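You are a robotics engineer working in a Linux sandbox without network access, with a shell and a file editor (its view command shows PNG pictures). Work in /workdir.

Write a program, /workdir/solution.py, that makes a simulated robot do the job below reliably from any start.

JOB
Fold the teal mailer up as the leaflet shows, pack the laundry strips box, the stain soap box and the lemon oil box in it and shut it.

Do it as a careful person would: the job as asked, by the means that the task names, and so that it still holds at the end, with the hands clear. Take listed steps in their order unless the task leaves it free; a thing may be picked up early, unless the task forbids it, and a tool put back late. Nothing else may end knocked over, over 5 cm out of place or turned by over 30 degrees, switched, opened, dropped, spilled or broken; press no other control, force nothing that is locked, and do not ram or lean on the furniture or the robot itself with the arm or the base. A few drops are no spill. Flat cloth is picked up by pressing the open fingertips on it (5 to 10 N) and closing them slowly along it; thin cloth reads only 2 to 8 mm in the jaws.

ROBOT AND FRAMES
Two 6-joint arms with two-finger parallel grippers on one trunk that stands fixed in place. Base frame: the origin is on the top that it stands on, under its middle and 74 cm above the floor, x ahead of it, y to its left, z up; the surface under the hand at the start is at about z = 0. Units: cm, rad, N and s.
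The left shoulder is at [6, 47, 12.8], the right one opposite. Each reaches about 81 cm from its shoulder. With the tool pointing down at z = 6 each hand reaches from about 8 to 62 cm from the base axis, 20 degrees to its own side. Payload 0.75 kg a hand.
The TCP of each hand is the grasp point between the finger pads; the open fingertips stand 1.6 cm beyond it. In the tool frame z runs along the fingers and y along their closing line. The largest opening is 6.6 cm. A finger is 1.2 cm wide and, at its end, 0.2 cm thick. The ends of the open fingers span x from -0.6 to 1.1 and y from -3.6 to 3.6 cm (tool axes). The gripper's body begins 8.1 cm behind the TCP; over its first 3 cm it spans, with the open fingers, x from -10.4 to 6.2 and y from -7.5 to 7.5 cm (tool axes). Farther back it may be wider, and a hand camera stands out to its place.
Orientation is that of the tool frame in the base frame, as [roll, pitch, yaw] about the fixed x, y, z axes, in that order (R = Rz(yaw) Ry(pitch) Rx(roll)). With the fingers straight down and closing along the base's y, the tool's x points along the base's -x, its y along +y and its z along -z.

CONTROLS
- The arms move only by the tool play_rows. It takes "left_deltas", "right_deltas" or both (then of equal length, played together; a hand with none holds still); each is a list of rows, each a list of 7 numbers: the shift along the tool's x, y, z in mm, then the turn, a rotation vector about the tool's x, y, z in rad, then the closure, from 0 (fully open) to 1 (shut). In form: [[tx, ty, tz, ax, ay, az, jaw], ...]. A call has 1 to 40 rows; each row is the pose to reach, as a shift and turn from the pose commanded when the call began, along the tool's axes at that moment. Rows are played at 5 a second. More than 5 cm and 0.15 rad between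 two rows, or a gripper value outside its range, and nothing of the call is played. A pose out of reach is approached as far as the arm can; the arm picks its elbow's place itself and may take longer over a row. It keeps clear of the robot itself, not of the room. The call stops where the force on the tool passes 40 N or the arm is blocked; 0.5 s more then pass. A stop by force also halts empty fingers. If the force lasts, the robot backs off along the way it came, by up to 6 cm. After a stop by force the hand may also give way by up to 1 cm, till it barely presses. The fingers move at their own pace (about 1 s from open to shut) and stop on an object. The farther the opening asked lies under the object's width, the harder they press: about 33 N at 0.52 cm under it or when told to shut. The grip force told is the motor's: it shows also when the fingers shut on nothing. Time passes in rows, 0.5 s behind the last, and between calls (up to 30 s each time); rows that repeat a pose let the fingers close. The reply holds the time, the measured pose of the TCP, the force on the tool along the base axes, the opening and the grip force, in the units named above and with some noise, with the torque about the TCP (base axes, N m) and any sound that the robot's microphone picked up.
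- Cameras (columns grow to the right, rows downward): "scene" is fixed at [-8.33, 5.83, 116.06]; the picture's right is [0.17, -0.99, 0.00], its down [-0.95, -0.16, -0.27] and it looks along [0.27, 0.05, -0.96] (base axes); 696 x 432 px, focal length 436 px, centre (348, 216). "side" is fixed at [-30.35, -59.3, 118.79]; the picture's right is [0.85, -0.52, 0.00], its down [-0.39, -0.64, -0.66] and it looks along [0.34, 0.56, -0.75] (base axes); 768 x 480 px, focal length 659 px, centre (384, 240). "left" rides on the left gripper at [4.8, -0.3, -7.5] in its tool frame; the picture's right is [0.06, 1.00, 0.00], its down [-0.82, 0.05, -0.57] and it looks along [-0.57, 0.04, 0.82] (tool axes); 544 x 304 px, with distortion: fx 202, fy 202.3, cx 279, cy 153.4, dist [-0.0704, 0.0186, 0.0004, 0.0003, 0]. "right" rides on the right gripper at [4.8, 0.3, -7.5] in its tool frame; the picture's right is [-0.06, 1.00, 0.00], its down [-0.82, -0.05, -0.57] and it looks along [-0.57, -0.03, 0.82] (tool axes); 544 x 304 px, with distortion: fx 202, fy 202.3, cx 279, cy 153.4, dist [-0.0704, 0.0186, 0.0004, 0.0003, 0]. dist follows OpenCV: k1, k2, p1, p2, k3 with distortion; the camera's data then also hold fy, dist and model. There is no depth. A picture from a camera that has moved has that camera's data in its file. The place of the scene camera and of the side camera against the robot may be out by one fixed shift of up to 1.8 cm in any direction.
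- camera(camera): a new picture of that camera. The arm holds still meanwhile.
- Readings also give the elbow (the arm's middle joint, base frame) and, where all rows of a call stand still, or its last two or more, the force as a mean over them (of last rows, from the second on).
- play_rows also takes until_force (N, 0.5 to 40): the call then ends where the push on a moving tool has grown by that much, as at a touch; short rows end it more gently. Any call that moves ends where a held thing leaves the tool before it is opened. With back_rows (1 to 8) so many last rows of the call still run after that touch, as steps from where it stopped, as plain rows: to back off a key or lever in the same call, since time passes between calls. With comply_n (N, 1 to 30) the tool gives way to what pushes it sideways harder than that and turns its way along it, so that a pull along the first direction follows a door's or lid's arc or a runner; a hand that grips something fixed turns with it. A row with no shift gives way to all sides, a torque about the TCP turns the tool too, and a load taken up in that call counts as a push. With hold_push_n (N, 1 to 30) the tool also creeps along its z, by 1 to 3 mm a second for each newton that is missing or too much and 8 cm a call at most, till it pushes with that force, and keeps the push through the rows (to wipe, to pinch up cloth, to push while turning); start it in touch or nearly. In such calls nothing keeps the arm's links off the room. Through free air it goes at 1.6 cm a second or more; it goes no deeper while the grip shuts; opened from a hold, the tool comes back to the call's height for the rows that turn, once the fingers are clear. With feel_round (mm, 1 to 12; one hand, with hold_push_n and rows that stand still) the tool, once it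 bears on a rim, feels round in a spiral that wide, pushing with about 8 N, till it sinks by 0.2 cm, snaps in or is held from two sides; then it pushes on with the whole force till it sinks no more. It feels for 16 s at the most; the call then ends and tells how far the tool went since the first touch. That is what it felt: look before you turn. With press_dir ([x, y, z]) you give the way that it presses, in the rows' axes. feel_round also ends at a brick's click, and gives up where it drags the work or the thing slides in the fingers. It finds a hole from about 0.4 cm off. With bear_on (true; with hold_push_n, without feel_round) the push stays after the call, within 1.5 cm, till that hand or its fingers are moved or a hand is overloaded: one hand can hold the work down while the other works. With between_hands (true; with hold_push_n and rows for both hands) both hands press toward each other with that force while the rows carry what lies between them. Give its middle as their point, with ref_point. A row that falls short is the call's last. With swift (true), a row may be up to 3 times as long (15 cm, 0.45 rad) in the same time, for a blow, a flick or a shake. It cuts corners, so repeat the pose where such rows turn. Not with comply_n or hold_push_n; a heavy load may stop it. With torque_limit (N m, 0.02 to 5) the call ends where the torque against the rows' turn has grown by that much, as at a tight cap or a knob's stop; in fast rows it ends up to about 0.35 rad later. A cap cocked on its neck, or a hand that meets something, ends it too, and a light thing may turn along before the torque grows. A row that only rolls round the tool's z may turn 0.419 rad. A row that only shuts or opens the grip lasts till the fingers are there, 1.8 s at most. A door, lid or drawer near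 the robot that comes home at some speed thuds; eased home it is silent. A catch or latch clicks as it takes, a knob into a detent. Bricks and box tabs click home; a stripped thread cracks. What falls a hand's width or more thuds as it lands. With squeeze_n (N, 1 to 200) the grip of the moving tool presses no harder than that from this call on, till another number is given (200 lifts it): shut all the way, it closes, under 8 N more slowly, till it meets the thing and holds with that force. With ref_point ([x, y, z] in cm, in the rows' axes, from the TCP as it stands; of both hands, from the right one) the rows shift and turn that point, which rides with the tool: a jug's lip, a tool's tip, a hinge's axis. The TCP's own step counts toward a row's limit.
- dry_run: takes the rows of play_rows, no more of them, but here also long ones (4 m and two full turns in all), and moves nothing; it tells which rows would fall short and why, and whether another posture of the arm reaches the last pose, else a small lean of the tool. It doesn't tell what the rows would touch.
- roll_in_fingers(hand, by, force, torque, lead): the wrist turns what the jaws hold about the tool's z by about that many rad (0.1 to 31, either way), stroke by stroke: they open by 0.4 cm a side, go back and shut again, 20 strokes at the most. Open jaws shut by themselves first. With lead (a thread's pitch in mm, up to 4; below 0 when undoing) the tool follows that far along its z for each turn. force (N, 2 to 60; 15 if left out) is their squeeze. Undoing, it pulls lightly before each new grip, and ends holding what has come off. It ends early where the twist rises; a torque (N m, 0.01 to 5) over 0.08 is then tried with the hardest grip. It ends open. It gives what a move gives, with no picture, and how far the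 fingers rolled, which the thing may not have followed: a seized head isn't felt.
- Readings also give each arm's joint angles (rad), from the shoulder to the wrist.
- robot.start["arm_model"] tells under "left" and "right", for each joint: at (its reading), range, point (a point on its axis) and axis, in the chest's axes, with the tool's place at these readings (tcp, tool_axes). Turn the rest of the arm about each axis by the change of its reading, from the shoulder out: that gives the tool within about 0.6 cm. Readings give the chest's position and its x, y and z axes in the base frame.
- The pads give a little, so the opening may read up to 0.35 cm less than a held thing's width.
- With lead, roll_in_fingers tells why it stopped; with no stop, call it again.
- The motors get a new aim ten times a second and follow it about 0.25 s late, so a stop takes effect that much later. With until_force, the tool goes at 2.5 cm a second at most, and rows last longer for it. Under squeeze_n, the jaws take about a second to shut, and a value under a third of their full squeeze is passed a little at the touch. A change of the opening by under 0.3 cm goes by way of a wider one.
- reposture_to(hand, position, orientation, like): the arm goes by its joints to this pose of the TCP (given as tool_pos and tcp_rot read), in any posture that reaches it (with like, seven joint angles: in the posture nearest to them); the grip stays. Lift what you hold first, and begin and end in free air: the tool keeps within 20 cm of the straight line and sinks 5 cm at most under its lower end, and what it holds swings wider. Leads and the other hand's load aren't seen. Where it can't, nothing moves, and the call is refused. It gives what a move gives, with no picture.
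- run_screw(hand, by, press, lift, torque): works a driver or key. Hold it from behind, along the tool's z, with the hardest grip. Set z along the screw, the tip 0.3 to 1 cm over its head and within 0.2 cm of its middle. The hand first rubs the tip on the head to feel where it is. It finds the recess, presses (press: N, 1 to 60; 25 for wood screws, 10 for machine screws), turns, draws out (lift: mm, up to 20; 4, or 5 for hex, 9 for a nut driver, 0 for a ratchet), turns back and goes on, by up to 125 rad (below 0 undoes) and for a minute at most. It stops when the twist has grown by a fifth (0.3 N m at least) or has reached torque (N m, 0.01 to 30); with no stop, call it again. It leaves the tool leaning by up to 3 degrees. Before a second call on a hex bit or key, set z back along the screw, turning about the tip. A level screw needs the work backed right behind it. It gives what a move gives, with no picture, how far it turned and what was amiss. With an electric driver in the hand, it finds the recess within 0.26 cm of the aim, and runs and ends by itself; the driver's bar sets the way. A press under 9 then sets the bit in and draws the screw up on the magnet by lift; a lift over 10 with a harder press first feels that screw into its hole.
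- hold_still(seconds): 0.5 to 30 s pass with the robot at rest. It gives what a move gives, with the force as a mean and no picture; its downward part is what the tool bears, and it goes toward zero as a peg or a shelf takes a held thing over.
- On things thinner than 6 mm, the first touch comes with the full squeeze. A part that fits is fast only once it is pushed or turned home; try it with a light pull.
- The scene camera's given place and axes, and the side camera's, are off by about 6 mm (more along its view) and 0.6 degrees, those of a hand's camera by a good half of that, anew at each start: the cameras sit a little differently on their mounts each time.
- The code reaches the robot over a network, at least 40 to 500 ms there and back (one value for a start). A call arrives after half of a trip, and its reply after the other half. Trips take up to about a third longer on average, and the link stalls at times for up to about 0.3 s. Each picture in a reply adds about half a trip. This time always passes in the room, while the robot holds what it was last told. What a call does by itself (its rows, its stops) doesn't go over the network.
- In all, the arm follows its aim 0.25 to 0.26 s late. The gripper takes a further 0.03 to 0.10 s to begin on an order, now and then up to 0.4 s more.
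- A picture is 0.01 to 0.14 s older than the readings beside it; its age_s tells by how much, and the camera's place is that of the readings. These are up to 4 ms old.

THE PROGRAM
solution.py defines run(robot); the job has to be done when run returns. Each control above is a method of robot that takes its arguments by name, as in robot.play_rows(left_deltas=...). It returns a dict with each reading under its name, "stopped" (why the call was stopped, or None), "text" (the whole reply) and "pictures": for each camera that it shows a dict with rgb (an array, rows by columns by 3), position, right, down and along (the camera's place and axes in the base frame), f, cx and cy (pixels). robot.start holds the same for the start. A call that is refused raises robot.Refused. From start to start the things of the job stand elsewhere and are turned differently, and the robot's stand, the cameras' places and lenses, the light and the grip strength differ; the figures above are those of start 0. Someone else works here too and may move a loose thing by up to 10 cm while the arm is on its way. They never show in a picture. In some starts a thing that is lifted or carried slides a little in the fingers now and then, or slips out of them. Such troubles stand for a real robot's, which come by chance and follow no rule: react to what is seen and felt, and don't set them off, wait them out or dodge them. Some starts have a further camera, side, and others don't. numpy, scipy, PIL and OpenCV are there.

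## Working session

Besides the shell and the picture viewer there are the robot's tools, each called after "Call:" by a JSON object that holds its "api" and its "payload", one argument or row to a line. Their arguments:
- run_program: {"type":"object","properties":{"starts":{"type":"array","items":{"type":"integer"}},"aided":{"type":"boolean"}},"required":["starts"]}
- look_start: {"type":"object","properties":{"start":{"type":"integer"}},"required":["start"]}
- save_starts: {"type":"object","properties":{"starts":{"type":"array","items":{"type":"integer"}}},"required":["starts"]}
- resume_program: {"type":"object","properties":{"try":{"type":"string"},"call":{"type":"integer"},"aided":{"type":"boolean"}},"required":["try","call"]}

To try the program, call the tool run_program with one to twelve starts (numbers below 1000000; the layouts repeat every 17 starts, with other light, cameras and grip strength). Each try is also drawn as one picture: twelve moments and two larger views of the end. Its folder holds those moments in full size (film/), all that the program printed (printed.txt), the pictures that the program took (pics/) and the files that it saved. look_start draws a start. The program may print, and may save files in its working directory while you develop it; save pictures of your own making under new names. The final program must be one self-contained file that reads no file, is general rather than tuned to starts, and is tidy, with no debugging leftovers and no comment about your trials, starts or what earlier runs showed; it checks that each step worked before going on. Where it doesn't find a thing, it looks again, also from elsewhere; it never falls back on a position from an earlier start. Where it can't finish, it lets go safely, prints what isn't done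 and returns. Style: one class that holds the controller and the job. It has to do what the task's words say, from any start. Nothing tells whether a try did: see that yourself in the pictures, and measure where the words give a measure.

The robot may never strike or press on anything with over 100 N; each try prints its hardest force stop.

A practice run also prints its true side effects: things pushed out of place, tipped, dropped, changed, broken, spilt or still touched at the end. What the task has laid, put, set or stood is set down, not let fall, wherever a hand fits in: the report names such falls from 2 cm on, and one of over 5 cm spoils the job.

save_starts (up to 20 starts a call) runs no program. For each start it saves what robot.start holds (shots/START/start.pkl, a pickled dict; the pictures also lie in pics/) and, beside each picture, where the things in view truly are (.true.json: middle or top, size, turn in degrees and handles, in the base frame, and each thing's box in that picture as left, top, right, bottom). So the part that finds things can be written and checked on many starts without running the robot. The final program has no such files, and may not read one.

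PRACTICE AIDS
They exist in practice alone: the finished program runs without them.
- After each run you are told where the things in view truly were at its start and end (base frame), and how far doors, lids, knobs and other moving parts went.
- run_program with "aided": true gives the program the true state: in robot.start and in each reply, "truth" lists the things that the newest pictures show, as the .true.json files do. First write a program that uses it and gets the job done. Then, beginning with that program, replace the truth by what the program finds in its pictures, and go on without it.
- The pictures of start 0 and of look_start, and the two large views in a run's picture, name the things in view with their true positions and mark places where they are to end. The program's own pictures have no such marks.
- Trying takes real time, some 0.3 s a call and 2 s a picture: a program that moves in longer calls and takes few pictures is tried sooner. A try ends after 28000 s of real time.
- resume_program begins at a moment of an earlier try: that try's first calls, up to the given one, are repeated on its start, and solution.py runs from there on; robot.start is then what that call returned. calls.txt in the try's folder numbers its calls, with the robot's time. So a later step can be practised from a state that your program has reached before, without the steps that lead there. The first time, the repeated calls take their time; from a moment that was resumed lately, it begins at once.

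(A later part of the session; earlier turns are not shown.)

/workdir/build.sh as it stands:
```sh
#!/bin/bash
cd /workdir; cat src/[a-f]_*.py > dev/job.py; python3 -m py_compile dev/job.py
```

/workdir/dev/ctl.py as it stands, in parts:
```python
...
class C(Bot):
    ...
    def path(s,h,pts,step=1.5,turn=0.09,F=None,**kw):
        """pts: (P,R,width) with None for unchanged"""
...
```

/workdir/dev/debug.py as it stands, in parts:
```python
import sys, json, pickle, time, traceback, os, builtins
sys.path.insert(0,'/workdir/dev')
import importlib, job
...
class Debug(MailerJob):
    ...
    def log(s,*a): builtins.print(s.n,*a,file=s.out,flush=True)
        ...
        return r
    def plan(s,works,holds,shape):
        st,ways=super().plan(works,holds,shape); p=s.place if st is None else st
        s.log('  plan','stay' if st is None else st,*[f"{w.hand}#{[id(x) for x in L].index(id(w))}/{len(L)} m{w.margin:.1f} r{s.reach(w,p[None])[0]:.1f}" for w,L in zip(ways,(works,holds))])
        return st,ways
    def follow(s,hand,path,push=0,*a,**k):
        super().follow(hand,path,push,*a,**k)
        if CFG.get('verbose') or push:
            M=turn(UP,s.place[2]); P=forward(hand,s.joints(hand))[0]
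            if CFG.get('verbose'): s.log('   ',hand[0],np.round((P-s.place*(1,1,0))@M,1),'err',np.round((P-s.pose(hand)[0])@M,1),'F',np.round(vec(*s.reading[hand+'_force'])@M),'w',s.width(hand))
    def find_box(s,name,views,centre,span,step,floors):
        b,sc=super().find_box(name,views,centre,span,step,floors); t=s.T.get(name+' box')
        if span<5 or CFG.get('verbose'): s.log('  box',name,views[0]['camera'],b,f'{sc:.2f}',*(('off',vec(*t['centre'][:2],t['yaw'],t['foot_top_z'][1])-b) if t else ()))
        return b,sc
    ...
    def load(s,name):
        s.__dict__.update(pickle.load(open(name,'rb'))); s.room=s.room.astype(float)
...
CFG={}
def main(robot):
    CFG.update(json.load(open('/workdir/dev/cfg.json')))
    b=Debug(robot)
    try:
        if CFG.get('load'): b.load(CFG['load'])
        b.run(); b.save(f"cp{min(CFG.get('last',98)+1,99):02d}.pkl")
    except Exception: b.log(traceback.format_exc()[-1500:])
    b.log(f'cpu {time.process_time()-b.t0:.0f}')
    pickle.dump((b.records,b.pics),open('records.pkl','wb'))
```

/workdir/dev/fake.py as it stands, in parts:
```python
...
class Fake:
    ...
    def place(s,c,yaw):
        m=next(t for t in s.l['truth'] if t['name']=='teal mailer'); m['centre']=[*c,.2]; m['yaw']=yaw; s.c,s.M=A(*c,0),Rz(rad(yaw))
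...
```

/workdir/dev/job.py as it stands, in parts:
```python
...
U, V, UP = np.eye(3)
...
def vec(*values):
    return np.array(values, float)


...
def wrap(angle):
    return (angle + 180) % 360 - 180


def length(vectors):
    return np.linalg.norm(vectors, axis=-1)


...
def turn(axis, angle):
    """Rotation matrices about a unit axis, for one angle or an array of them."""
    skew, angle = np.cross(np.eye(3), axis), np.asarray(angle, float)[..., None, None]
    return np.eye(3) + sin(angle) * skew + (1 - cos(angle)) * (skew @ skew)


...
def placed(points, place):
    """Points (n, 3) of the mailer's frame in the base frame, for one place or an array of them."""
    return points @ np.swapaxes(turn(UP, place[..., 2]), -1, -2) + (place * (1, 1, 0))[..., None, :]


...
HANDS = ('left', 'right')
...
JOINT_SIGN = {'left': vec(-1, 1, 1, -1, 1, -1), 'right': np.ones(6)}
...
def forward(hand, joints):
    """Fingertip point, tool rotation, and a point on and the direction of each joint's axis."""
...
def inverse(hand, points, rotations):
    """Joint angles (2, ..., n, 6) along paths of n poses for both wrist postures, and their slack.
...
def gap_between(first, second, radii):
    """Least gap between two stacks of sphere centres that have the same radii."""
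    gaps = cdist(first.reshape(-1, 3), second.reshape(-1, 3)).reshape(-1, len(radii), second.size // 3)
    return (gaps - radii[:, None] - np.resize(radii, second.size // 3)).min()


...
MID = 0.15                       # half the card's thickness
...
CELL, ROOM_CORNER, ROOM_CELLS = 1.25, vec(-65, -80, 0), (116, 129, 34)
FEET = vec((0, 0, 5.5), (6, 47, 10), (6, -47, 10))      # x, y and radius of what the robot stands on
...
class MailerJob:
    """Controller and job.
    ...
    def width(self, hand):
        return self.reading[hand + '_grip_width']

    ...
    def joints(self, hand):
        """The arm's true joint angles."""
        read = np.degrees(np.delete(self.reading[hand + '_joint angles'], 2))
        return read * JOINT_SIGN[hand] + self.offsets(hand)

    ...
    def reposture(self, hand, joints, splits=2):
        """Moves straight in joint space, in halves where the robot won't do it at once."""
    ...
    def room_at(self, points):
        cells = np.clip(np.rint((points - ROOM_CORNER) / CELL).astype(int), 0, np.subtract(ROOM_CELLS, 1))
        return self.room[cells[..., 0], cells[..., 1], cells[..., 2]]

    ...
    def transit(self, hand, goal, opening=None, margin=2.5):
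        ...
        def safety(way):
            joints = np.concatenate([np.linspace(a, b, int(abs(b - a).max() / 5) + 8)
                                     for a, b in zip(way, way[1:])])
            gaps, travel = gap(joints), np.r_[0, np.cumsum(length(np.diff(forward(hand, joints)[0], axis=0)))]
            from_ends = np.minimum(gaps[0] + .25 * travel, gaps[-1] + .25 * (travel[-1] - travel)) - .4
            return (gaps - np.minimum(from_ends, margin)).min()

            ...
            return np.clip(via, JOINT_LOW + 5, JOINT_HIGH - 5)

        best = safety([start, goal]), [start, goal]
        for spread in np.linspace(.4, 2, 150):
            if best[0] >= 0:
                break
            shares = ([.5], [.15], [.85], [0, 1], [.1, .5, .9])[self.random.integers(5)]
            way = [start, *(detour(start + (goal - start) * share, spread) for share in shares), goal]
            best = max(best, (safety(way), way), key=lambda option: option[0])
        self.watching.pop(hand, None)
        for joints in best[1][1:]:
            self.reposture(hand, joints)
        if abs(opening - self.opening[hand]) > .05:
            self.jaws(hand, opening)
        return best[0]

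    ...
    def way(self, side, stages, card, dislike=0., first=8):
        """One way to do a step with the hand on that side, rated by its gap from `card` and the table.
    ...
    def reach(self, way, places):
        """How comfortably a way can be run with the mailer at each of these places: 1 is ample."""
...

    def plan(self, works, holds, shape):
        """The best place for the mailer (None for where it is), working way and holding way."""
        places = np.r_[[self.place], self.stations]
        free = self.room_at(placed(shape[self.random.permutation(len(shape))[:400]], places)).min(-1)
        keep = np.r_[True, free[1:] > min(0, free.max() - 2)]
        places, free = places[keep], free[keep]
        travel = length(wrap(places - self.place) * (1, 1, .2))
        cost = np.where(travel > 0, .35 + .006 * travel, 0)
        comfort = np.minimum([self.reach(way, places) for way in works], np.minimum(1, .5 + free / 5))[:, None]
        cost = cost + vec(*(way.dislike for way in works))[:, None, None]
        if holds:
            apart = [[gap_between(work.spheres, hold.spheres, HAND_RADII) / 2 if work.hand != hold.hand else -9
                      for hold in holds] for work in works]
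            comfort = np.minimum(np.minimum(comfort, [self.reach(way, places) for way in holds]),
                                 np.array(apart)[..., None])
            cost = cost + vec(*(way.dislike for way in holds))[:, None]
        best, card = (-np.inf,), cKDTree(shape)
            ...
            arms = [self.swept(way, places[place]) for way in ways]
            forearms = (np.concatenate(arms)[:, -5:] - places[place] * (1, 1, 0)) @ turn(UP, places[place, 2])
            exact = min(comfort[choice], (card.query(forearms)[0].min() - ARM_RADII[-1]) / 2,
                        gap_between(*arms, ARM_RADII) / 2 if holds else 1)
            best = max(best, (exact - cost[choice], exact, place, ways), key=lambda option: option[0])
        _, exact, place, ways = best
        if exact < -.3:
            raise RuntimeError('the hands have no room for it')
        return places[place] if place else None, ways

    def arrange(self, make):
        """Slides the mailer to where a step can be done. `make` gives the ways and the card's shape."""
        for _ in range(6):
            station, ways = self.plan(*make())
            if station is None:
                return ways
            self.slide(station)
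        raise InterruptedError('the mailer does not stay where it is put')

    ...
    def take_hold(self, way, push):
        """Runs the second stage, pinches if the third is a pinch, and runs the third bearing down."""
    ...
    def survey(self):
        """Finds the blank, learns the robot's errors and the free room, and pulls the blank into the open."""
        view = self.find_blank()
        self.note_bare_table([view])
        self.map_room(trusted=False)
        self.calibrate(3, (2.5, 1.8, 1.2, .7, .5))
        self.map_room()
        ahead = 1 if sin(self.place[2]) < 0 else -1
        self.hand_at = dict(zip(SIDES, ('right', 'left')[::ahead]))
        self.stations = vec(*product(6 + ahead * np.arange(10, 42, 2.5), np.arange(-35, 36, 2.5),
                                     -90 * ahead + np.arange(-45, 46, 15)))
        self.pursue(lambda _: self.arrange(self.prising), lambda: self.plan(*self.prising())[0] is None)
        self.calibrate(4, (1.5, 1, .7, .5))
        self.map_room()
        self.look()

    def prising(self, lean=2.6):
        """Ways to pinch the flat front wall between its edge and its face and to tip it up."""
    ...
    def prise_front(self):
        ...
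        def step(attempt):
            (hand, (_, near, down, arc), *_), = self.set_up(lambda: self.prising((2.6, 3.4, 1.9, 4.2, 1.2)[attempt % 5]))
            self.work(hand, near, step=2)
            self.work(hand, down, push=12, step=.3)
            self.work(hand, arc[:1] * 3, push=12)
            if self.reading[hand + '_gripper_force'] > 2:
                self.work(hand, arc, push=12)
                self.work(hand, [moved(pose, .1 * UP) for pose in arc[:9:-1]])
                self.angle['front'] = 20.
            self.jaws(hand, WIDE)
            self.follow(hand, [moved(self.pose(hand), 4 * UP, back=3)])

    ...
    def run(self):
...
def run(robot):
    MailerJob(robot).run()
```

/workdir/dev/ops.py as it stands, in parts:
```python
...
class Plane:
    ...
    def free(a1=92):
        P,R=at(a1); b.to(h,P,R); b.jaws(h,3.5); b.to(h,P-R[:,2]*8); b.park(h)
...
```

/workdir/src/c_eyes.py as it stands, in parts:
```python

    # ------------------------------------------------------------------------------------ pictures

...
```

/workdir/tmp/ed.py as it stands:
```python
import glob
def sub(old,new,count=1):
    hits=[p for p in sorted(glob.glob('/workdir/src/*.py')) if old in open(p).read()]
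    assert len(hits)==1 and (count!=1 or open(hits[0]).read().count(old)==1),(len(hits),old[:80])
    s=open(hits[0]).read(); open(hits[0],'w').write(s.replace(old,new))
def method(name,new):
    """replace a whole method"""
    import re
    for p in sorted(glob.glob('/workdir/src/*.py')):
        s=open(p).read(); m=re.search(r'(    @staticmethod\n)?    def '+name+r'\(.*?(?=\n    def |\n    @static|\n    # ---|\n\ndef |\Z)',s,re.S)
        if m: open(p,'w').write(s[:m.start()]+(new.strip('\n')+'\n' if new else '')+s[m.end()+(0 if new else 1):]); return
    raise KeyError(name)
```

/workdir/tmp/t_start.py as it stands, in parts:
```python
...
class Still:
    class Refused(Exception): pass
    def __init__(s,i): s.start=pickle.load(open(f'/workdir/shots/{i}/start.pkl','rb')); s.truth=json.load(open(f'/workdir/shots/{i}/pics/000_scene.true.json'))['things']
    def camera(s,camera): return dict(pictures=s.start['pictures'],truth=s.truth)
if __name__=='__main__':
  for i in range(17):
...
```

```bash
cd /workdir; cat > dev/sham.py <<'EOF'
"""kinematics-only run of the job: no pictures, every step takes"""
import sys; sys.path.insert(0,'/workdir/dev')
from debug import *
class Robot:
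    class Refused(Exception): pass
    def __init__(s,i):
        s.start=pickle.load(open(f'/workdir/shots/{i}/start.pkl','rb')); s.truth=json.load(open(f'/workdir/shots/{i}/pics/000_scene.true.json'))['things']
        s.l={k:v for k,v in s.start.items() if k!='pictures'}; s.l['truth']=s.truth; s.p={}; s.held=.2; s.low=99
    def camera(s,camera): return dict(pictures=s.start['pictures'],truth=s.truth)
    def set(s,h,p,R,like):
        s.p[h]=p,R; q,sl=inverse(h,(p+1.6*R[:,2])[None],R[None]); like=np.degrees(np.delete(like,2))*JOINT_SIGN[h]; k=np.argmin(length(q[:,0]-like))
        if sl[k,0]<-3 or abs(q[k,0]-like).max()>35: s.job.log('  !! slack',h,sl[k,0].round(),q[k,0].round(),like.round())
        s.l[h+'_joint angles']=np.insert(np.radians(q[k,0]*JOINT_SIGN[h]),2,0)
    def reposture_to(s,hand,position,orientation,like): s.set(hand,vec(*position),Rotation.from_euler('xyz',orientation).as_matrix(),like); return dict(s.l)
    def play_rows(s,squeeze_n=None,**k):
        for h in HANDS:
            if h+'_deltas' in k:
                p,R=s.p[h]; D=np.array(k[h+'_deltas']); d=np.diff(np.r_[np.zeros((1,7)),D],axis=0)
                if length(d[:,:3]).max()>50 or length(d[:,3:6]).max()>.15 and (Rotation.from_rotvec(D[1:,3:6])*Rotation.from_rotvec(D[:-1,3:6]).inv()).magnitude().max(initial=length(D[0,3:6]))>.15: s.job.log('  !! rows too long')
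                for r in D: s.set(h,p+R@r[:3]/10,R@Rotation.from_rotvec(r[3:6]).as_matrix(),s.l[h+'_joint angles'])
                s.l[h+'_grip_width']=max(6.6*(1-r[6]),s.held if squeeze_n==20 or s.l[h+'_grip_width']==s.held else .2); s.l[h+'_gripper_force']=16; s.l['heard']='click' if squeeze_n==8 else None
        return dict(s.l)
class Sham(Debug):
    def track(s,views,unsure=()): s.n+=0
    def shoot(s,camera):
        if s.room is None: return super().shoot(camera)
        s.n+=1; return dict(camera=camera)
    def fit(s,views,*a,learn=False,**k): return (999,.1) if learn else MailerJob.fit(s,views,*a,**k)
    def locate(s,*a):
        if s.room is None: return super().locate(*a)
    def note_bare_table(s,views):
        if s.room is None: super().note_bare_table(views)
    def map_room(s,trusted=True):
        if s.room is None:
            super().map_room(False); cells=ROOM_CORNER+CELL*np.stack(np.indices(ROOM_CELLS),-1); sg=1 if s.place[1]>0 else -1
            solid=((6+sg*(cells[...,0]-6)<-8)|(6+sg*(cells[...,0]-6)>64))&(cells[...,2]<3)
            for t in s.robot.truth:
                if 'mailer' not in t['name']: solid|=(abs((cells-t['centre'])@turn(UP,t['yaw']))[...,:2]<vec(*t['size'][:2])/2+.6).all(-1)&(cells[...,2]<t['foot_top_z'][1]+1)
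            solid|=length(cells[...,:2])<3.5
            for x,y,r in FEET: solid|=(length(cells[...,:2]-(x,y))<r)&(cells[...,2]<7)
            s.room=CELL*(ndimage.distance_transform_edt(~solid)-ndimage.distance_transform_edt(solid)+solid-.5)
    def find_box(s,name,views,centre,span,step,floors):
        if floors[0]==2*MID: return vec(*centre[:2],s.place[2]+90,2),1
        t=s.T[name+' box']; s.robot.held=t['size'][1]-.15; return vec(*t['centre'][:2],t['yaw'],t['foot_top_z'][1]),1
if __name__=='__main__':
    i=int(sys.argv[1]); os.makedirs(f'/workdir/tmp/sham{i}',exist_ok=True); os.chdir(f'/workdir/tmp/sham{i}')
    r=Robot(i); b=r.job=Sham(r)
    if len(sys.argv)>2:
        b.load(sys.argv[2]); CFG['first']=int(sys.argv[2][-6:-4])
        for h in HANDS: b.reposture(h,b.aim[h])
    try: b.run()
    except Exception: b.log(traceback.format_exc()[-1200:])
    b.log(f'cpu {time.process_time()-b.t0:.0f}')
EOF
time python3 dev/sham.py 2; cat tmp/sham2/log.txt
```

```text
0 == 0 find the blank and pull it into the open  cpu 0
21   plan [  23.5   20.  -105. ] left#5/8 m2.0 r1.3
34   plan stay left#4/8 m2.0 r1.8
39   plan stay left#5/8 m2.0 r1.3
40   !! slack left -3.0 [ -79.  -38.  115.   19.   91. -110.] [ -79.  -38.  116.   19.   91. -110.]
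72 == 1 lift the front wall off the table  cpu 5
72   plan [  23.5   20.  -105. ] left#5/8 m2.0 r1.3
86   plan [  23.5   20.  -105. ] left#4/8 m2.0 r1.8
101   plan [  23.5   20.  -105. ] left#5/8 m2.0 r1.3
117   plan stay left#4/8 m2.0 r1.8
136 == 2 raise the back wall  cpu 6
136   plan [ 21.   17.5 -90. ] left#12/16 m2.4 r0.6 right#40/120 m0.5 r0.5
150   plan stay left#12/16 m2.4 r0.6 right#40/120 m0.5 r0.5
184 == 3 raise the front wall  cpu 12
184   plan [ 23.5  15.  -90. ] left#4/8 m3.0 r1.2 right#42/120 m1.1 r1.1
200   !! slack left -24.0 [-88. -47.  97.  21.  67. -95.] [-88. -47.  98.  20.  67. -95.]
206   plan stay left#4/8 m3.0 r1.2 right#42/120 m1.1 r1.1
233 == 4 fold in the right back ear  cpu 18
233   plan stay right#0/2 m1.7 r1.1 left#1/6 m4.0 r1.5
264 == 5 fold in the right front ear  cpu 18
264   plan [ 23.5  12.5 -60. ] right#0/2 m1.7 r1.6 left#3/6 m3.9 r1.2
283   plan stay right#0/2 m1.7 r1.6 left#0/6 m3.9 r1.2
311 == 6 fold in the left back ear  cpu 20
311   plan [ 43.5  -2.5 -90. ] left#0/2 m1.7 r1.2 right#3/6 m3.9 r1.9
329   plan stay left#0/2 m1.7 r1.2 right#0/6 m3.9 r1.9
357 == 7 fold in the left front ear  cpu 21
357   plan stay left#0/2 m1.7 r1.7 right#0/6 m3.9 r1.8
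384 == 8 fold the right side wall  cpu 21
384   plan stay right#0/1 m0.8 r0.8 left#0/4 m1.0 r1.0
405   heard click
419 == 9 fold the left side wall  cpu 22
419   plan stay left#0/1 m0.8 r0.8 right#0/6 m1.9 r1.9
438   heard click
452 == 10 pack the laundry strips box  cpu 22
455   plan stay right#0/4 m1.4 r1.4
480 == 11 pack the stain soap box  cpu 23
483   plan stay right#1/4 m1.1 r1.1
507 == 12 pack the lemon oil box  cpu 23
510   plan [ 43.5  -2.5 -90. ] right#1/4 m1.7 r1.7
527   plan stay right#0/4 m1.5 r1.5
552 == 13 fold the tuck flap  cpu 24
552   plan [ 38.5  -2.5 -75. ] right#0/4 m1.1 r1.1 left#9/12 m1.9 r1.9
570   plan [ 38.5  -2.5 -75. ] right#0/4 m1.1 r1.1 left#6/12 m2.0 r2.0
587   plan stay right#0/4 m1.1 r1.1 left#8/12 m2.3 r2.3
619 == 14 fold the right wing  cpu 26
619   plan [ 36.   0. -90.] right#0/1 m1.2 r1.0 left#0/6 m2.0 r2.0
636   plan stay right#0/1 m1.2 r1.0 left#0/6 m2.0 r2.0
666 == 15 fold the left wing  cpu 26
666   plan [ 36.   0. -90.] left#0/1 m1.2 r1.0 right#4/6 m1.5 r1.5
683   plan [ 36.   0. -90.] left#0/1 m1.2 r1.0 right#4/6 m1.5 r1.5
700   plan stay left#0/1 m1.2 r1.0 right#4/6 m1.5 r1.5
729 == 16 shut the lid  cpu 28
729   plan [ 33.5   0.  -60. ] left#6/8 m2.8 r1.8
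748   plan stay left#6/8 m2.8 r1.8
757   !! rows too long
765 The mailer is folded, packed and shut.
765 cpu 30
real	0m30.338s
user	0m29.298s
sys	0m1.219s
```

```bash
cd /workdir; python3 - <<'EOF'
import sys; sys.path.insert(0,'/workdir/tmp')
from ed import *
s=open('dev/debug.py').read()
s=s.replace("    def follow(s,","""    def take_hold(s,way,push):
        super().take_hold(way,push); s.log('   hold',way.hand[0],way.stages[2][-1][0],way.stages[2][-1][1][:,2],'w',s.width(way.hand),'F',np.round(s.reading[way.hand+'_force']))
    def slide(s,goal):
        a=s.place; super().slide(goal); s.log('   slid',a,'->',s.place)
    def follow(s,""")
open('dev/debug.py','w').write(s)
sub("""            best = max(best, (safety(way), way), key=lambda option: option[0])
""","""            if inverse(hand, *forward(hand, np.array(way[1:-1]))[:2])[1].max(0).min() > -5:
                best = max(best, (safety(way), way), key=lambda option: option[0])
""")
sub("free = self.room_at(placed(shape[self.random.permutation(len(shape))[:400]], places)).min(-1)","free = self.room_at(placed(np.unique(np.rint(shape / CELL), axis=0) * CELL, places)).min(-1)")
EOF
./build.sh; python3 dev/sham.py 2; grep -v "plan stay" tmp/sham2/log.txt
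```

```text
0 == 0 find the blank and pull it into the open  cpu 0
21   plan [  23.5   20.  -105. ] left#4/8 m2.0 r1.8
27    hold l [0.  2.  0.3] [ 0.  0. -1.] w 6.6 F [-0. -0.  0.]
34    slid [   9.13   19.68 -110.77] -> [  23.5   20.  -105. ]
34   plan [  23.5   20.  -105. ] left#5/8 m2.0 r1.3
41    hold l [0.  2.  0.3] [ 0.  0. -1.] w 6.6 F [-0. -0.  0.]
48    slid [  23.5   20.  -105. ] -> [  23.5   20.  -105. ]
48   plan [  23.5   20.  -105. ] left#5/8 m2.0 r1.3
55    hold l [0.  2.  0.3] [ 0.  0. -1.] w 6.6 F [-0. -0.  0.]
63    slid [  23.5   20.  -105. ] -> [  23.5   20.  -105. ]
63   plan [  23.5   20.  -105. ] left#5/8 m2.0 r1.3
71    hold l [0.  2.  0.3] [ 0.  0. -1.] w 6.6 F [-0. -0.  0.]
78    slid [  23.5   20.  -105. ] -> [  23.5   20.  -105. ]
78   plan [  23.5   20.  -105. ] left#5/8 m2.0 r1.3
86    hold l [0.  2.  0.3] [ 0.  0. -1.] w 6.6 F [-0. -0.  0.]
95    slid [  23.5   20.  -105. ] -> [  23.5   20.  -105. ]
95   plan [  23.5   20.  -105. ] left#5/8 m2.0 r1.3
102    hold l [0.  2.  0.3] [ 0.  0. -1.] w 6.6 F [-0. -0.  0.]
109    slid [  23.5   20.  -105. ] -> [  23.5   20.  -105. ]
109 Starting the step afresh: the mailer does not stay where it is put
114   plan [  23.5   20.  -105. ] left#5/8 m2.0 r1.3
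114   plan [  23.5   20.  -105. ] left#5/8 m2.0 r1.3
123    hold l [0.  2.  0.3] [ 0.  0. -1.] w 6.6 F [-0. -0.  0.]
132    slid [  23.5   20.  -105. ] -> [  23.5   20.  -105. ]
132   plan [  23.5   20.  -105. ] left#5/8 m2.0 r1.3
140    hold l [0.  2.  0.3] [ 0.  0. -1.] w 6.6 F [-0. -0.  0.]
149    slid [  23.5   20.  -105. ] -> [  23.5   20.  -105. ]
149   plan [  23.5   20.  -105. ] left#5/8 m2.0 r1.3
157    hold l [0.  2.  0.3] [ 0.  0. -1.] w 6.6 F [-0. -0.  0.]
164    slid [  23.5   20.  -105. ] -> [  23.5   20.  -105. ]
164   plan [  23.5   20.  -105. ] left#5/8 m2.0 r1.3
172    hold l [0.  2.  0.3] [ 0.  0. -1.] w 6.6 F [-0. -0.  0.]
179    slid [  23.5   20.  -105. ] -> [  23.5   20.  -105. ]
179   plan [  23.5   20.  -105. ] left#5/8 m2.0 r1.3
188    hold l [0.  2.  0.3] [ 0.  0. -1.] w 6.6 F [-0. -0.  0.]
191   !! slack left -5.0 [-89. -41. 124.  18.  75. -81.] [-89. -41. 124.  17.  75. -81.]
196    slid [  23.5   20.  -105. ] -> [  23.5   20.  -105. ]
196   plan [  23.5   20.  -105. ] left#5/8 m2.0 r1.3
203    hold l [0.  2.  0.3] [ 0.  0. -1.] w 6.6 F [-0. -0.  0.]
210    slid [  23.5   20.  -105. ] -> [  23.5   20.  -105. ]
210 Starting the step afresh: the mailer does not stay where it is put
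215   plan [  23.5   20.  -105. ] left#5/8 m2.0 r1.3
215   plan [  23.5   20.  -105. ] left#5/8 m2.0 r1.3
223    hold l [0.  2.  0.3] [ 0.  0. -1.] w 6.6 F [-0. -0.  0.]
230    slid [  23.5   20.  -105. ] -> [  23.5   20.  -105. ]
230   plan [  23.5   20.  -105. ] left#5/8 m2.0 r1.3
238    hold l [0.  2.  0.3] [ 0.  0. -1.] w 6.6 F [-0. -0.  0.]
246    slid [  23.5   20.  -105. ] -> [  23.5   20.  -105. ]
246   plan [  23.5   20.  -105. ] left#5/8 m2.0 r1.3
253    hold l [0.  2.  0.3] [ 0.  0. -1.] w 6.6 F [-0. -0.  0.]
260    slid [  23.5   20.  -105. ] -> [  23.5   20.  -105. ]
260   plan [  23.5   20.  -105. ] left#5/8 m2.0 r1.3
268    hold l [0.  2.  0.3] [ 0.  0. -1.] w 6.6 F [-0. -0.  0.]
275    slid [  23.5   20.  -105. ] -> [  23.5   20.  -105. ]
275   plan [  23.5   20.  -105. ] left#5/8 m2.0 r1.3
283    hold l [0.  2.  0.3] [ 0.  0. -1.] w 6.6 F [-0. -0.  0.]
292    slid [  23.5   20.  -105. ] -> [  23.5   20.  -105. ]
292   plan [  23.5   20.  -105. ] left#5/8 m2.0 r1.3
299    hold l [0.  2.  0.3] [ 0.  0. -1.] w 6.6 F [-0. -0.  0.]
306    slid [  23.5   20.  -105. ] -> [  23.5   20.  -105. ]
306 Starting the step afresh: the mailer does not stay where it is put
311   plan [  23.5   20.  -105. ] left#5/8 m2.0 r1.3
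311   plan [  23.5   20.  -105. ] left#5/8 m2.0 r1.3
318    hold l [0.  2.  0.3] [ 0.  0. -1.] w 6.6 F [-0. -0.  0.]
325    slid [  23.5   20.  -105. ] -> [  23.5   20.  -105. ]
325   plan [  23.5   20.  -105. ] left#5/8 m2.0 r1.3
332    hold l [0.  2.  0.3] [ 0.  0. -1.] w 6.6 F [-0. -0.  0.]
340    slid [  23.5   20.  -105. ] -> [  23.5   20.  -105. ]
340   plan [  23.5   20.  -105. ] left#5/8 m2.0 r1.3
347    hold l [0.  2.  0.3] [ 0.  0. -1.] w 6.6 F [-0. -0.  0.]
354    slid [  23.5   20.  -105. ] -> [  23.5   20.  -105. ]
354   plan [  23.5   20.  -105. ] left#5/8 m2.0 r1.3
363    hold l [0.  2.  0.3] [ 0.  0. -1.] w 6.6 F [-0. -0.  0.]
370    slid [  23.5   20.  -105. ] -> [  23.5   20.  -105. ]
370   plan [  23.5   20.  -105. ] left#5/8 m2.0 r1.3
378    hold l [0.  2.  0.3] [ 0.  0. -1.] w 6.6 F [-0. -0.  0.]
381   !! slack left -4.0 [-94. -38. 112.  18.  86. -72.] [-94. -38. 113.  17.  86. -72.]
386    slid [  23.5   20.  -105. ] -> [  23.5   20.  -105. ]
386   plan [  23.5   20.  -105. ] left#5/8 m2.0 r1.3
393    hold l [0.  2.  0.3] [ 0.  0. -1.] w 6.6 F [-0. -0.  0.]
400    slid [  23.5   20.  -105. ] -> [  23.5   20.  -105. ]
400 Starting the step afresh: the mailer does not stay where it is put
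405   plan [  23.5   20.  -105. ] left#5/8 m2.0 r1.3
405   plan [  23.5   20.  -105. ] left#5/8 m2.0 r1.3
413    hold l [0.  2.  0.3] [ 0.  0. -1.] w 6.6 F [-0. -0.  0.]
421    slid [  23.5   20.  -105. ] -> [  23.5   20.  -105. ]
421   plan [  23.5   20.  -105. ] left#5/8 m2.0 r1.3
428    hold l [0.  2.  0.3] [ 0.  0. -1.] w 6.6 F [-0. -0.  0.]
435    slid [  23.5   20.  -105. ] -> [  23.5   20.  -105. ]
435   plan [  23.5   20.  -105. ] left#5/8 m2.0 r1.3
442    hold l [0.  2.  0.3] [ 0.  0. -1.] w 6.6 F [-0. -0.  0.]
449    slid [  23.5   20.  -105. ] -> [  23.5   20.  -105. ]
449   plan [  23.5   20.  -105. ] left#5/8 m2.0 r1.3
456    hold l [0.  2.  0.3] [ 0.  0. -1.] w 6.6 F [-0. -0.  0.]
465    slid [  23.5   20.  -105. ] -> [  23.5   20.  -105. ]
465   plan [  23.5   20.  -105. ] left#5/8 m2.0 r1.3
473    hold l [0.  2.  0.3] [ 0.  0. -1.] w 6.6 F [-0. -0.  0.]
480    slid [  23.5   20.  -105. ] -> [  23.5   20.  -105. ]
480   plan [  23.5   20.  -105. ] left#5/8 m2.0 r1.3
489    hold l [0.  2.  0.3] [ 0.  0. -1.] w 6.6 F [-0. -0.  0.]
497    slid [  23.5   20.  -105. ] -> [  23.5   20.  -105. ]
497 Starting the step afresh: the mailer does not stay where it is put
502   plan [  23.5   20.  -105. ] left#5/8 m2.0 r1.3
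502 Stopped, since it did not take in 5 tries. Not done: find the blank and pull it into the open; lift the front wall off the table; raise the back wall; raise the front wall; fold in the right back ear; fold in the right front ear; fold in the left back ear; fold in the left front ear; fold the right side wall; fold the left side wall; pack the laundry strips box; pack the stain soap box; pack the lemon oil box; fold the tuck flap; fold the right wing; fold the left wing; shut the lid
502 cpu 22
```

```bash
cd /workdir; python3 - <<'EOF'
import sys; sys.path.insert(0,'/workdir/tmp')
from ed import *
sub("""        travel = length(wrap(places - self.place) * (1, 1, .2))
        cost = np.where(travel > 0, .35 + .006 * travel, 0)
""","""        cost = np.r_[0, reluctance + .006 * length(wrap(places[1:] - self.place) * (1, 1, .2))]
""")
sub("def plan(self, works, holds, shape):","def plan(self, works, holds, shape, reluctance):")
sub("""        for _ in range(6):
            station, ways = self.plan(*make())""","""        for slides in range(6):
            station, ways = self.plan(*make(), .3 + .1 * slides)""")
sub("lambda: self.plan(*self.prising())[0] is None)","lambda: self.plan(*self.prising(), .8)[0] is None)")
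sub("        return places[place] if place else None, ways","        return places[place] if place else None, ways, exact") 
sub("            station, ways = self.plan(","            station, ways, _ = self.plan(")
s=open('dev/debug.py').read()
s=s.replace("def plan(s,works,holds,shape):\n        st,ways=super().plan(works,holds,shape)","def plan(s,works,holds,*a):\n        st,ways,ex=super().plan(works,holds,*a)").replace("'stay' if st is None else st,","'stay' if st is None else st,f'c{ex:.1f}',").replace("return st,ways\n","return st,ways,ex\n")
open('dev/debug.py','w').write(s)
EOF
./build.sh; cat > tmp/shamsum.py <<'EOF'
import re,sys
for i in range(17):
    L=open(f'/workdir/tmp/sham{i}/log.txt').read().split('\n'); out=[]
    for l in L:
        if '==' in l: out.append(' |'+l.split()[2]+':')
        elif 'slid' in l: out.append('>'+','.join(str(int(float(x))) for x in re.findall(r'-?[\d.]+',l.split('->')[1])))
        elif 'plan stay' in l:
            c=float(l.split()[3][1:])
            if c<.75: out.append(f'({c})')
        elif 'tight' in l: out.append('T'+l.split()[-1])
        elif '!!' in l: out.append('!')
        elif 'Stop' in l or 'Error' in l or 'afresh' in l: out.append(l[:70])
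    print(i,re.sub(r' \|\d+:(?= \||$)','',''.join(out)),L[-2])
EOF
export OMP_NUM_THREADS=1; time (seq 0 16 | xargs -P2 -n1 python3 dev/sham.py); python3 tmp/shamsum.py
```

```text
0  |0:T-7.1T-7.4>26,20,-90 |2:>21,17,-90(0.4) |3:>31,15,-75 |5:(0.7) |6:>43,-2,-90 |13:>38,-2,-75 |14:>36,0,-90 |16:>36,2,-60! 643 cpu 31
1  |0:T-7.4T-6.2T-0.4T-5.2>-19,-17,135T-0.8 |2:108 Stopped, since the hands have no room for it. Not done: raise the  108 cpu 10
2  |0:>23,20,-105 |2:>21,17,-90(0.4) |3:!!>23,15,-90 |5:>26,12,-60 |6:>43,-2,-90 |13:>38,-2,-75 |14:>36,0,-90 |16:>36,2,-60! 655 cpu 32
3  |0:>33,20,-45 |2:90 Stopped, since the hands have no room for it. Not done: raise the b 90 cpu 9
4  |0:>26,22,-120 |2:>21,20,-105(0.2) |3:>46,2,-75 |4:>46,2,-90(0.6) |5:>46,7,-75 |6:>46,-2,-75 |9:(0.6) |13:>41,7,-105 |15:>41,7,-75 |16:>38,10,-60 667 cpu 29
5  |0:>23,20,-105! |2:>21,20,-105(0.2) |3:>26,20,-90 |5:>31,15,-60 |6:>46,-2,-75 |9:(0.6) |13:>38,2,-105 |15:>33,2,-90 |16:>33,2,-120! 654 cpu 29
6  |0:>26,22,-120 |2:>23,22,-105(-0.2)! |3:>41,7,-75 |4:>43,7,-90 |5:>43,7,-75 |6:>46,-2,-75 |9:(0.6) |13:>46,-10,-90 |14:>46,-10,-105 |15:>43,-2,-75 |16:>41,0,-45! 686 cpu 29
7  |0:!T-4.2>23,17,-105 |2:>21,17,-90(0.4) |3:!>23,15,-90 |5:>23,12,-60 |6:>38,-7,-75 |9:>38,-7,-90 |13:>38,-7,-75 |14:>38,-7,-105 |15:>33,-7,-90 |16:>33,-7,-120 685 cpu 36
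8  |0:>23,20,-105! |2:>21,17,-90(0.4) |3:>23,15,-90 |5:>23,12,-60 |6:>36,-7,-75 |8:(0.7) |9:>36,-7,-90 |13:>36,-7,-75 |14:>31,-7,-90 |16:>31,-7,-120 664 cpu 35
9  |0:>23,20,-105! |2:>21,17,-90(0.4) |3:!!>23,15,-90 |5:>23,12,-60 |6:>33,-7,-75 |8:(0.5) |9:>36,-7,-90 |13:>36,-7,-75 |14:>31,-7,-90 |16:>26,-7,-105 676 cpu 37
10  |0:>23,17,-105 |2:>21,17,-90(0.4) |3:!>23,15,-90 |5:>28,12,-60 |6:>41,-2,-90 |8:(0.7) |13:>38,-2,-75 |14:>36,0,-90 |16:>36,2,-60! 638 cpu 37
11  |0:T-5.1T-1.4>21,15,-105(0.6)(0.6)! |1:(0.6) |2:(0.2) |3:T-0.6>33,7,-90 |6:>33,-10,-75 |8:(0.6) |9:>33,-15,-90 |13:>33,-12,-75 |14:>36,-12,-105 |15:>28,-2,-60 |16:! 651 cpu 32
12  |0:KeyError: 'yaw' 1 cpu 3
13  |0:>23,20,-105 |2:>21,17,-90(0.4) |3:>23,15,-90 |5:>23,12,-60 |6:>33,-7,-75 |8:(0.5) |9:>36,-7,-90 |13:>36,-7,-75 |14:>36,-7,-105 |15:>33,-7,-90 |16:>33,-7,-120 677 cpu 41
14  |0:>33,27,-135 |2:88 Stopped, since the hands have no room for it. Not done: raise the b 88 cpu 9
15  |0:T-1.6T-2.6T-1.1T-2.4>23,20,-105 |2:>21,17,-90(0.4) |3:!T-1.6>31,15,-75 |5:(0.7) |6:>41,-2,-90 |8:(0.7) |13:>38,-2,-75 |14:>36,0,-90 |16:>33,0,-120! 638 cpu 41
16  |0:T-1.2T-3.9T-3.6T-4.5>23,20,-105 |2:>21,17,-90(0.4) |3:!!>23,15,-90 |5:>31,15,-60 |6:>46,-2,-75 |9:(0.6) |13:>46,-10,-90 |14:>46,-5,-105 |15:>43,-2,-75 |16:>41,0,-45! 685 cpu 44
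real	4m26.855s
user	7m15.381s
sys	0m54.384s
```

```bash
cd /workdir; cat > tmp/why.py <<'EOF'
import sys; sys.path.insert(0,'/workdir/dev')
from sham import *
def load(i,cp,d=None):
    r=Robot(i); b=r.job=Sham(r,'/dev/null'); b.load(d or f'/workdir/tmp/sham{i}/cp{cp:02d}.pkl'); b.out=sys.stdout; return b
def why(b,works,holds,shape,n=6):
    P=b.stations; free=b.room_at(placed(np.unique(np.rint(shape/CELL),axis=0)*CELL,P)).min(-1); k=free>-1; P,free=P[k],free[k]; fc=np.minimum(1,.5+free/5); print('stations',len(P),(free>2).sum())
    W=np.array([b.reach(w,P) for w in works]); H=np.array([b.reach(w,P) for w in holds]) if holds else np.ones((1,len(P)))
    A=np.array([[gap_between(w.spheres,h.spheres,HAND_RADII)/2 if w.hand!=h.hand else -9 for h in holds] for w in works]) if holds else np.ones((len(works),1))
    print('work alone',np.minimum(W,fc).max(1).round(1),'margins',vec(*(w.margin for w in works)).round(1))
    T=np.minimum(np.minimum(W[:,None],H[None]),np.minimum(A[...,None],fc))
    for w in np.argsort(-T.max((1,2)))[:n]:
        h,p=np.unravel_index(np.argmax(T[w]),T[w].shape); print(w,works[w].hand,P[p],f'T{T[w,h,p]:.2f} work{W[w,p]:.1f} hold{H[h,p]:.1f} m{holds[h].margin if holds else 0:.1f} pair{A[w,h]:.1f} free{free[p]:.1f}',holds[h].poses[1][-1][:,2] if holds else '',(T[w].max(0)>.6).sum())
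if __name__=='__main__':
    for i in map(int,sys.argv[2:]):
        b=load(i,2); print('layout',i); why(b,*eval(sys.argv[1]),n=4)
EOF
python3 tmp/why.py "b.swinging(138)" 2 3 14 1; python3 - <<'EOF'
import json
for i in (1,3,12,14):
    print(i,[(t['name'],t['centre'][:2],t.get('size'),t.get('yaw')) for t in json.load(open(f'/workdir/shots/{i}/pics/000_scene.true.json'))['things'] if 'mailer' not in t['name'] and 'box' not in t['name']])
EOF
```

```text
layout 2
stations 371 108
work alone [ -6.8  -2.8  -6.8  -1.6 -12.2  -5.8 -12.2  -5.8   1.    1.   -1.6  -1.1   1.    1.   -1.2  -0.5] margins [2.4 2.3 2.4 2.2 2.4 2.3 2.4 2.2 2.4 2.2 2.4 2.3 2.4 2.2 2.4 2.3]
13 left [ 18.5  12.5 -90. ] T0.49 work0.7 hold0.5 m0.5 pair1.3 free0.6 [-0.5   0.   -0.87] 0
9 left [  18.5   17.5 -105. ] T0.46 work0.8 hold0.5 m0.5 pair1.7 free0.6 [-0.71  0.   -0.71] 0
12 left [ 21.   17.5 -90. ] T0.46 work0.6 hold0.5 m0.5 pair1.7 free0.6 [-0.71  0.   -0.71] 0
8 left [ 21.   17.5 -90. ] T0.17 work0.2 hold0.4 m0.4 pair0.3 free0.6 [-0.71 -0.   -0.71] 0
layout 3
stations 154 27
work alone [-2.7 -3.5  0.4 -0.1 -2.9 -3.8 -0.2 -0.2  0.8  0.8 -1.6 -1.1  0.9  0.7 -1.2 -0.5] margins [2.4 2.3 2.4 2.2 2.4 2.3 2.4 2.2 2.4 2.2 2.4 2.3 2.4 2.2 2.4 2.3]
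9 left [  18.5   17.5 -105. ] T0.38 work0.8 hold0.4 m1.1 pair1.2 free-0.6 [-0.45 -0.54 -0.71] 0
12 left [  18.5   20.  -105. ] T0.25 work0.3 hold0.5 m0.5 pair1.7 free-0.6 [-0.71  0.   -0.71] 0
13 left [  18.5   17.5 -105. ] T0.03 work0.0 hold0.4 m1.2 pair1.9 free-0.6 [-0.45 -0.54 -0.71] 0
8 left [  18.5   20.  -105. ] T-0.09 work-0.1 hold0.5 m0.5 pair-0.1 free-0.6 [-0.71  0.   -0.71] 0
layout 14
stations 200 33
work alone [-25.8 -18.3 -25.8 -18.3 -32.6 -24.6 -32.6 -24.6   0.7   0.8  -1.6  -1.1   0.9   0.8  -1.2  -0.5] margins [2.4 2.3 2.4 2.2 2.4 2.3 2.4 2.2 2.4 2.2 2.4 2.3 2.4 2.2 2.4 2.3]
8 left [  23.5   27.5 -105. ] T-0.16 work-0.2 hold-0.1 m0.5 pair-0.1 free-0.6 [-0.71  0.   -0.71] 0
15 left [  26.   35. -135.] T-0.54 work-0.5 hold0.6 m1.2 pair1.4 free-0.6 [-0.45 -0.54 -0.71] 0
9 left [  26.   25. -105.] T-0.66 work-0.7 hold0.2 m0.5 pair1.7 free-0.6 [-0.71  0.   -0.71] 0
12 left [  23.5   27.5 -105. ] T-0.86 work-0.9 hold-0.1 m0.5 pair1.7 free-0.6 [-0.71  0.   -0.71] 0
layout 1
stations 273 20
work alone [-1.7 -2.3  0.1  0.2 -2.  -2.8  0.4  0.4  0.4  0.7 -1.6 -2.4  0.5  0.6 -1.7 -2.3] margins [2.4 2.3 2.4 2.2 2.4 2.3 2.4 2.2 2.4 2.2 2.4 2.3 2.4 2.2 2.4 2.3]
3 left [-16.5   5.   75. ] T-0.74 work-0.7 hold-0.5 m-0.5 pair0.0 free-0.6 [ 0.32  0.38 -0.87] 0
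13 right [-16.5  -5.  105. ] T-0.74 work-0.7 hold-0.5 m-0.5 pair0.0 free-0.6 [-0.32  0.38 -0.87] 0
8 right [-11.5 -27.5  60. ] T-1.06 work-1.1 hold-0.0 m1.2 pair-0.5 free-0.6 [-0.45 -0.54 -0.71] 0
2 left [-16.5   7.5  75. ] T-1.56 work-1.6 hold-1.6 m-0.5 pair-1.0 free-0.6 [ 0.32  0.38 -0.87] 0
1 [('small black board', [4.2, 20.4], [14.0, 26.0, 0.9], -11.0)]
3 [('small black board', [23.5, -15.1], [14.0, 26.0, 0.9], -23.0)]
12 [('leaflet', [52.7, 54.1], [42.0, 19.3, 26.5], -95.0), ('orange t-shirt', [28.6, 67.3], None, None), ('small black board', [9.7, -29.4], [14.0, 26.0, 0.9], 82.0)]
14 [('small black board', [20.7, -14.9], [14.0, 26.0, 0.9], -160.0)]
```

```bash
cd /workdir; ls; ls src dev tmp | head -100; wc -l src/*.py; cat build.sh
```

```text
build.sh
dev
pics
runs
shots
solution.py
src
start0
tmp
dev:
__pycache__
ctl.py
debug.py
exp.py
fake.py
job.py
lib.py
mkf.py
nav.py
old1.py
ops.py
plan.py
sham.py
stub.py
view.py
vis.py

src:
a_base.py
b_arms.py
c_eyes.py
d_plan.py
e_fold.py
f_pack.py

tmp:
a.png
b.png
c.png
cal.pkl
cal.py
cal2.py
cal3.py
ed.py
f.py
f2.pkl
fake.pkl
g.py
geo.py
lay.py
log.txt
m0.png
m1.png
m2.png
outline.py
pick.py
q.py
ref.npz
s1.py
sham0
sham1
sham10
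sham11
sham12
sham13
sham14
sham15
sham16
sham2
sham3
sham4
sham5
sham6
sham7
sham8
sham9
shamsum.py
sheet.py
sv.py
sv2.py
t1.py
t_box.py
t_start.py
v.png
v1.png
why.py
  343 src/a_base.py
  233 src/b_arms.py
  369 src/c_eyes.py
  206 src/d_plan.py
  304 src/e_fold.py
  144 src/f_pack.py
 1599 total
#!/bin/bash
cd /workdir; cat src/[a-f]_*.py > dev/job.py; python3 -m py_compile dev/job.py
```

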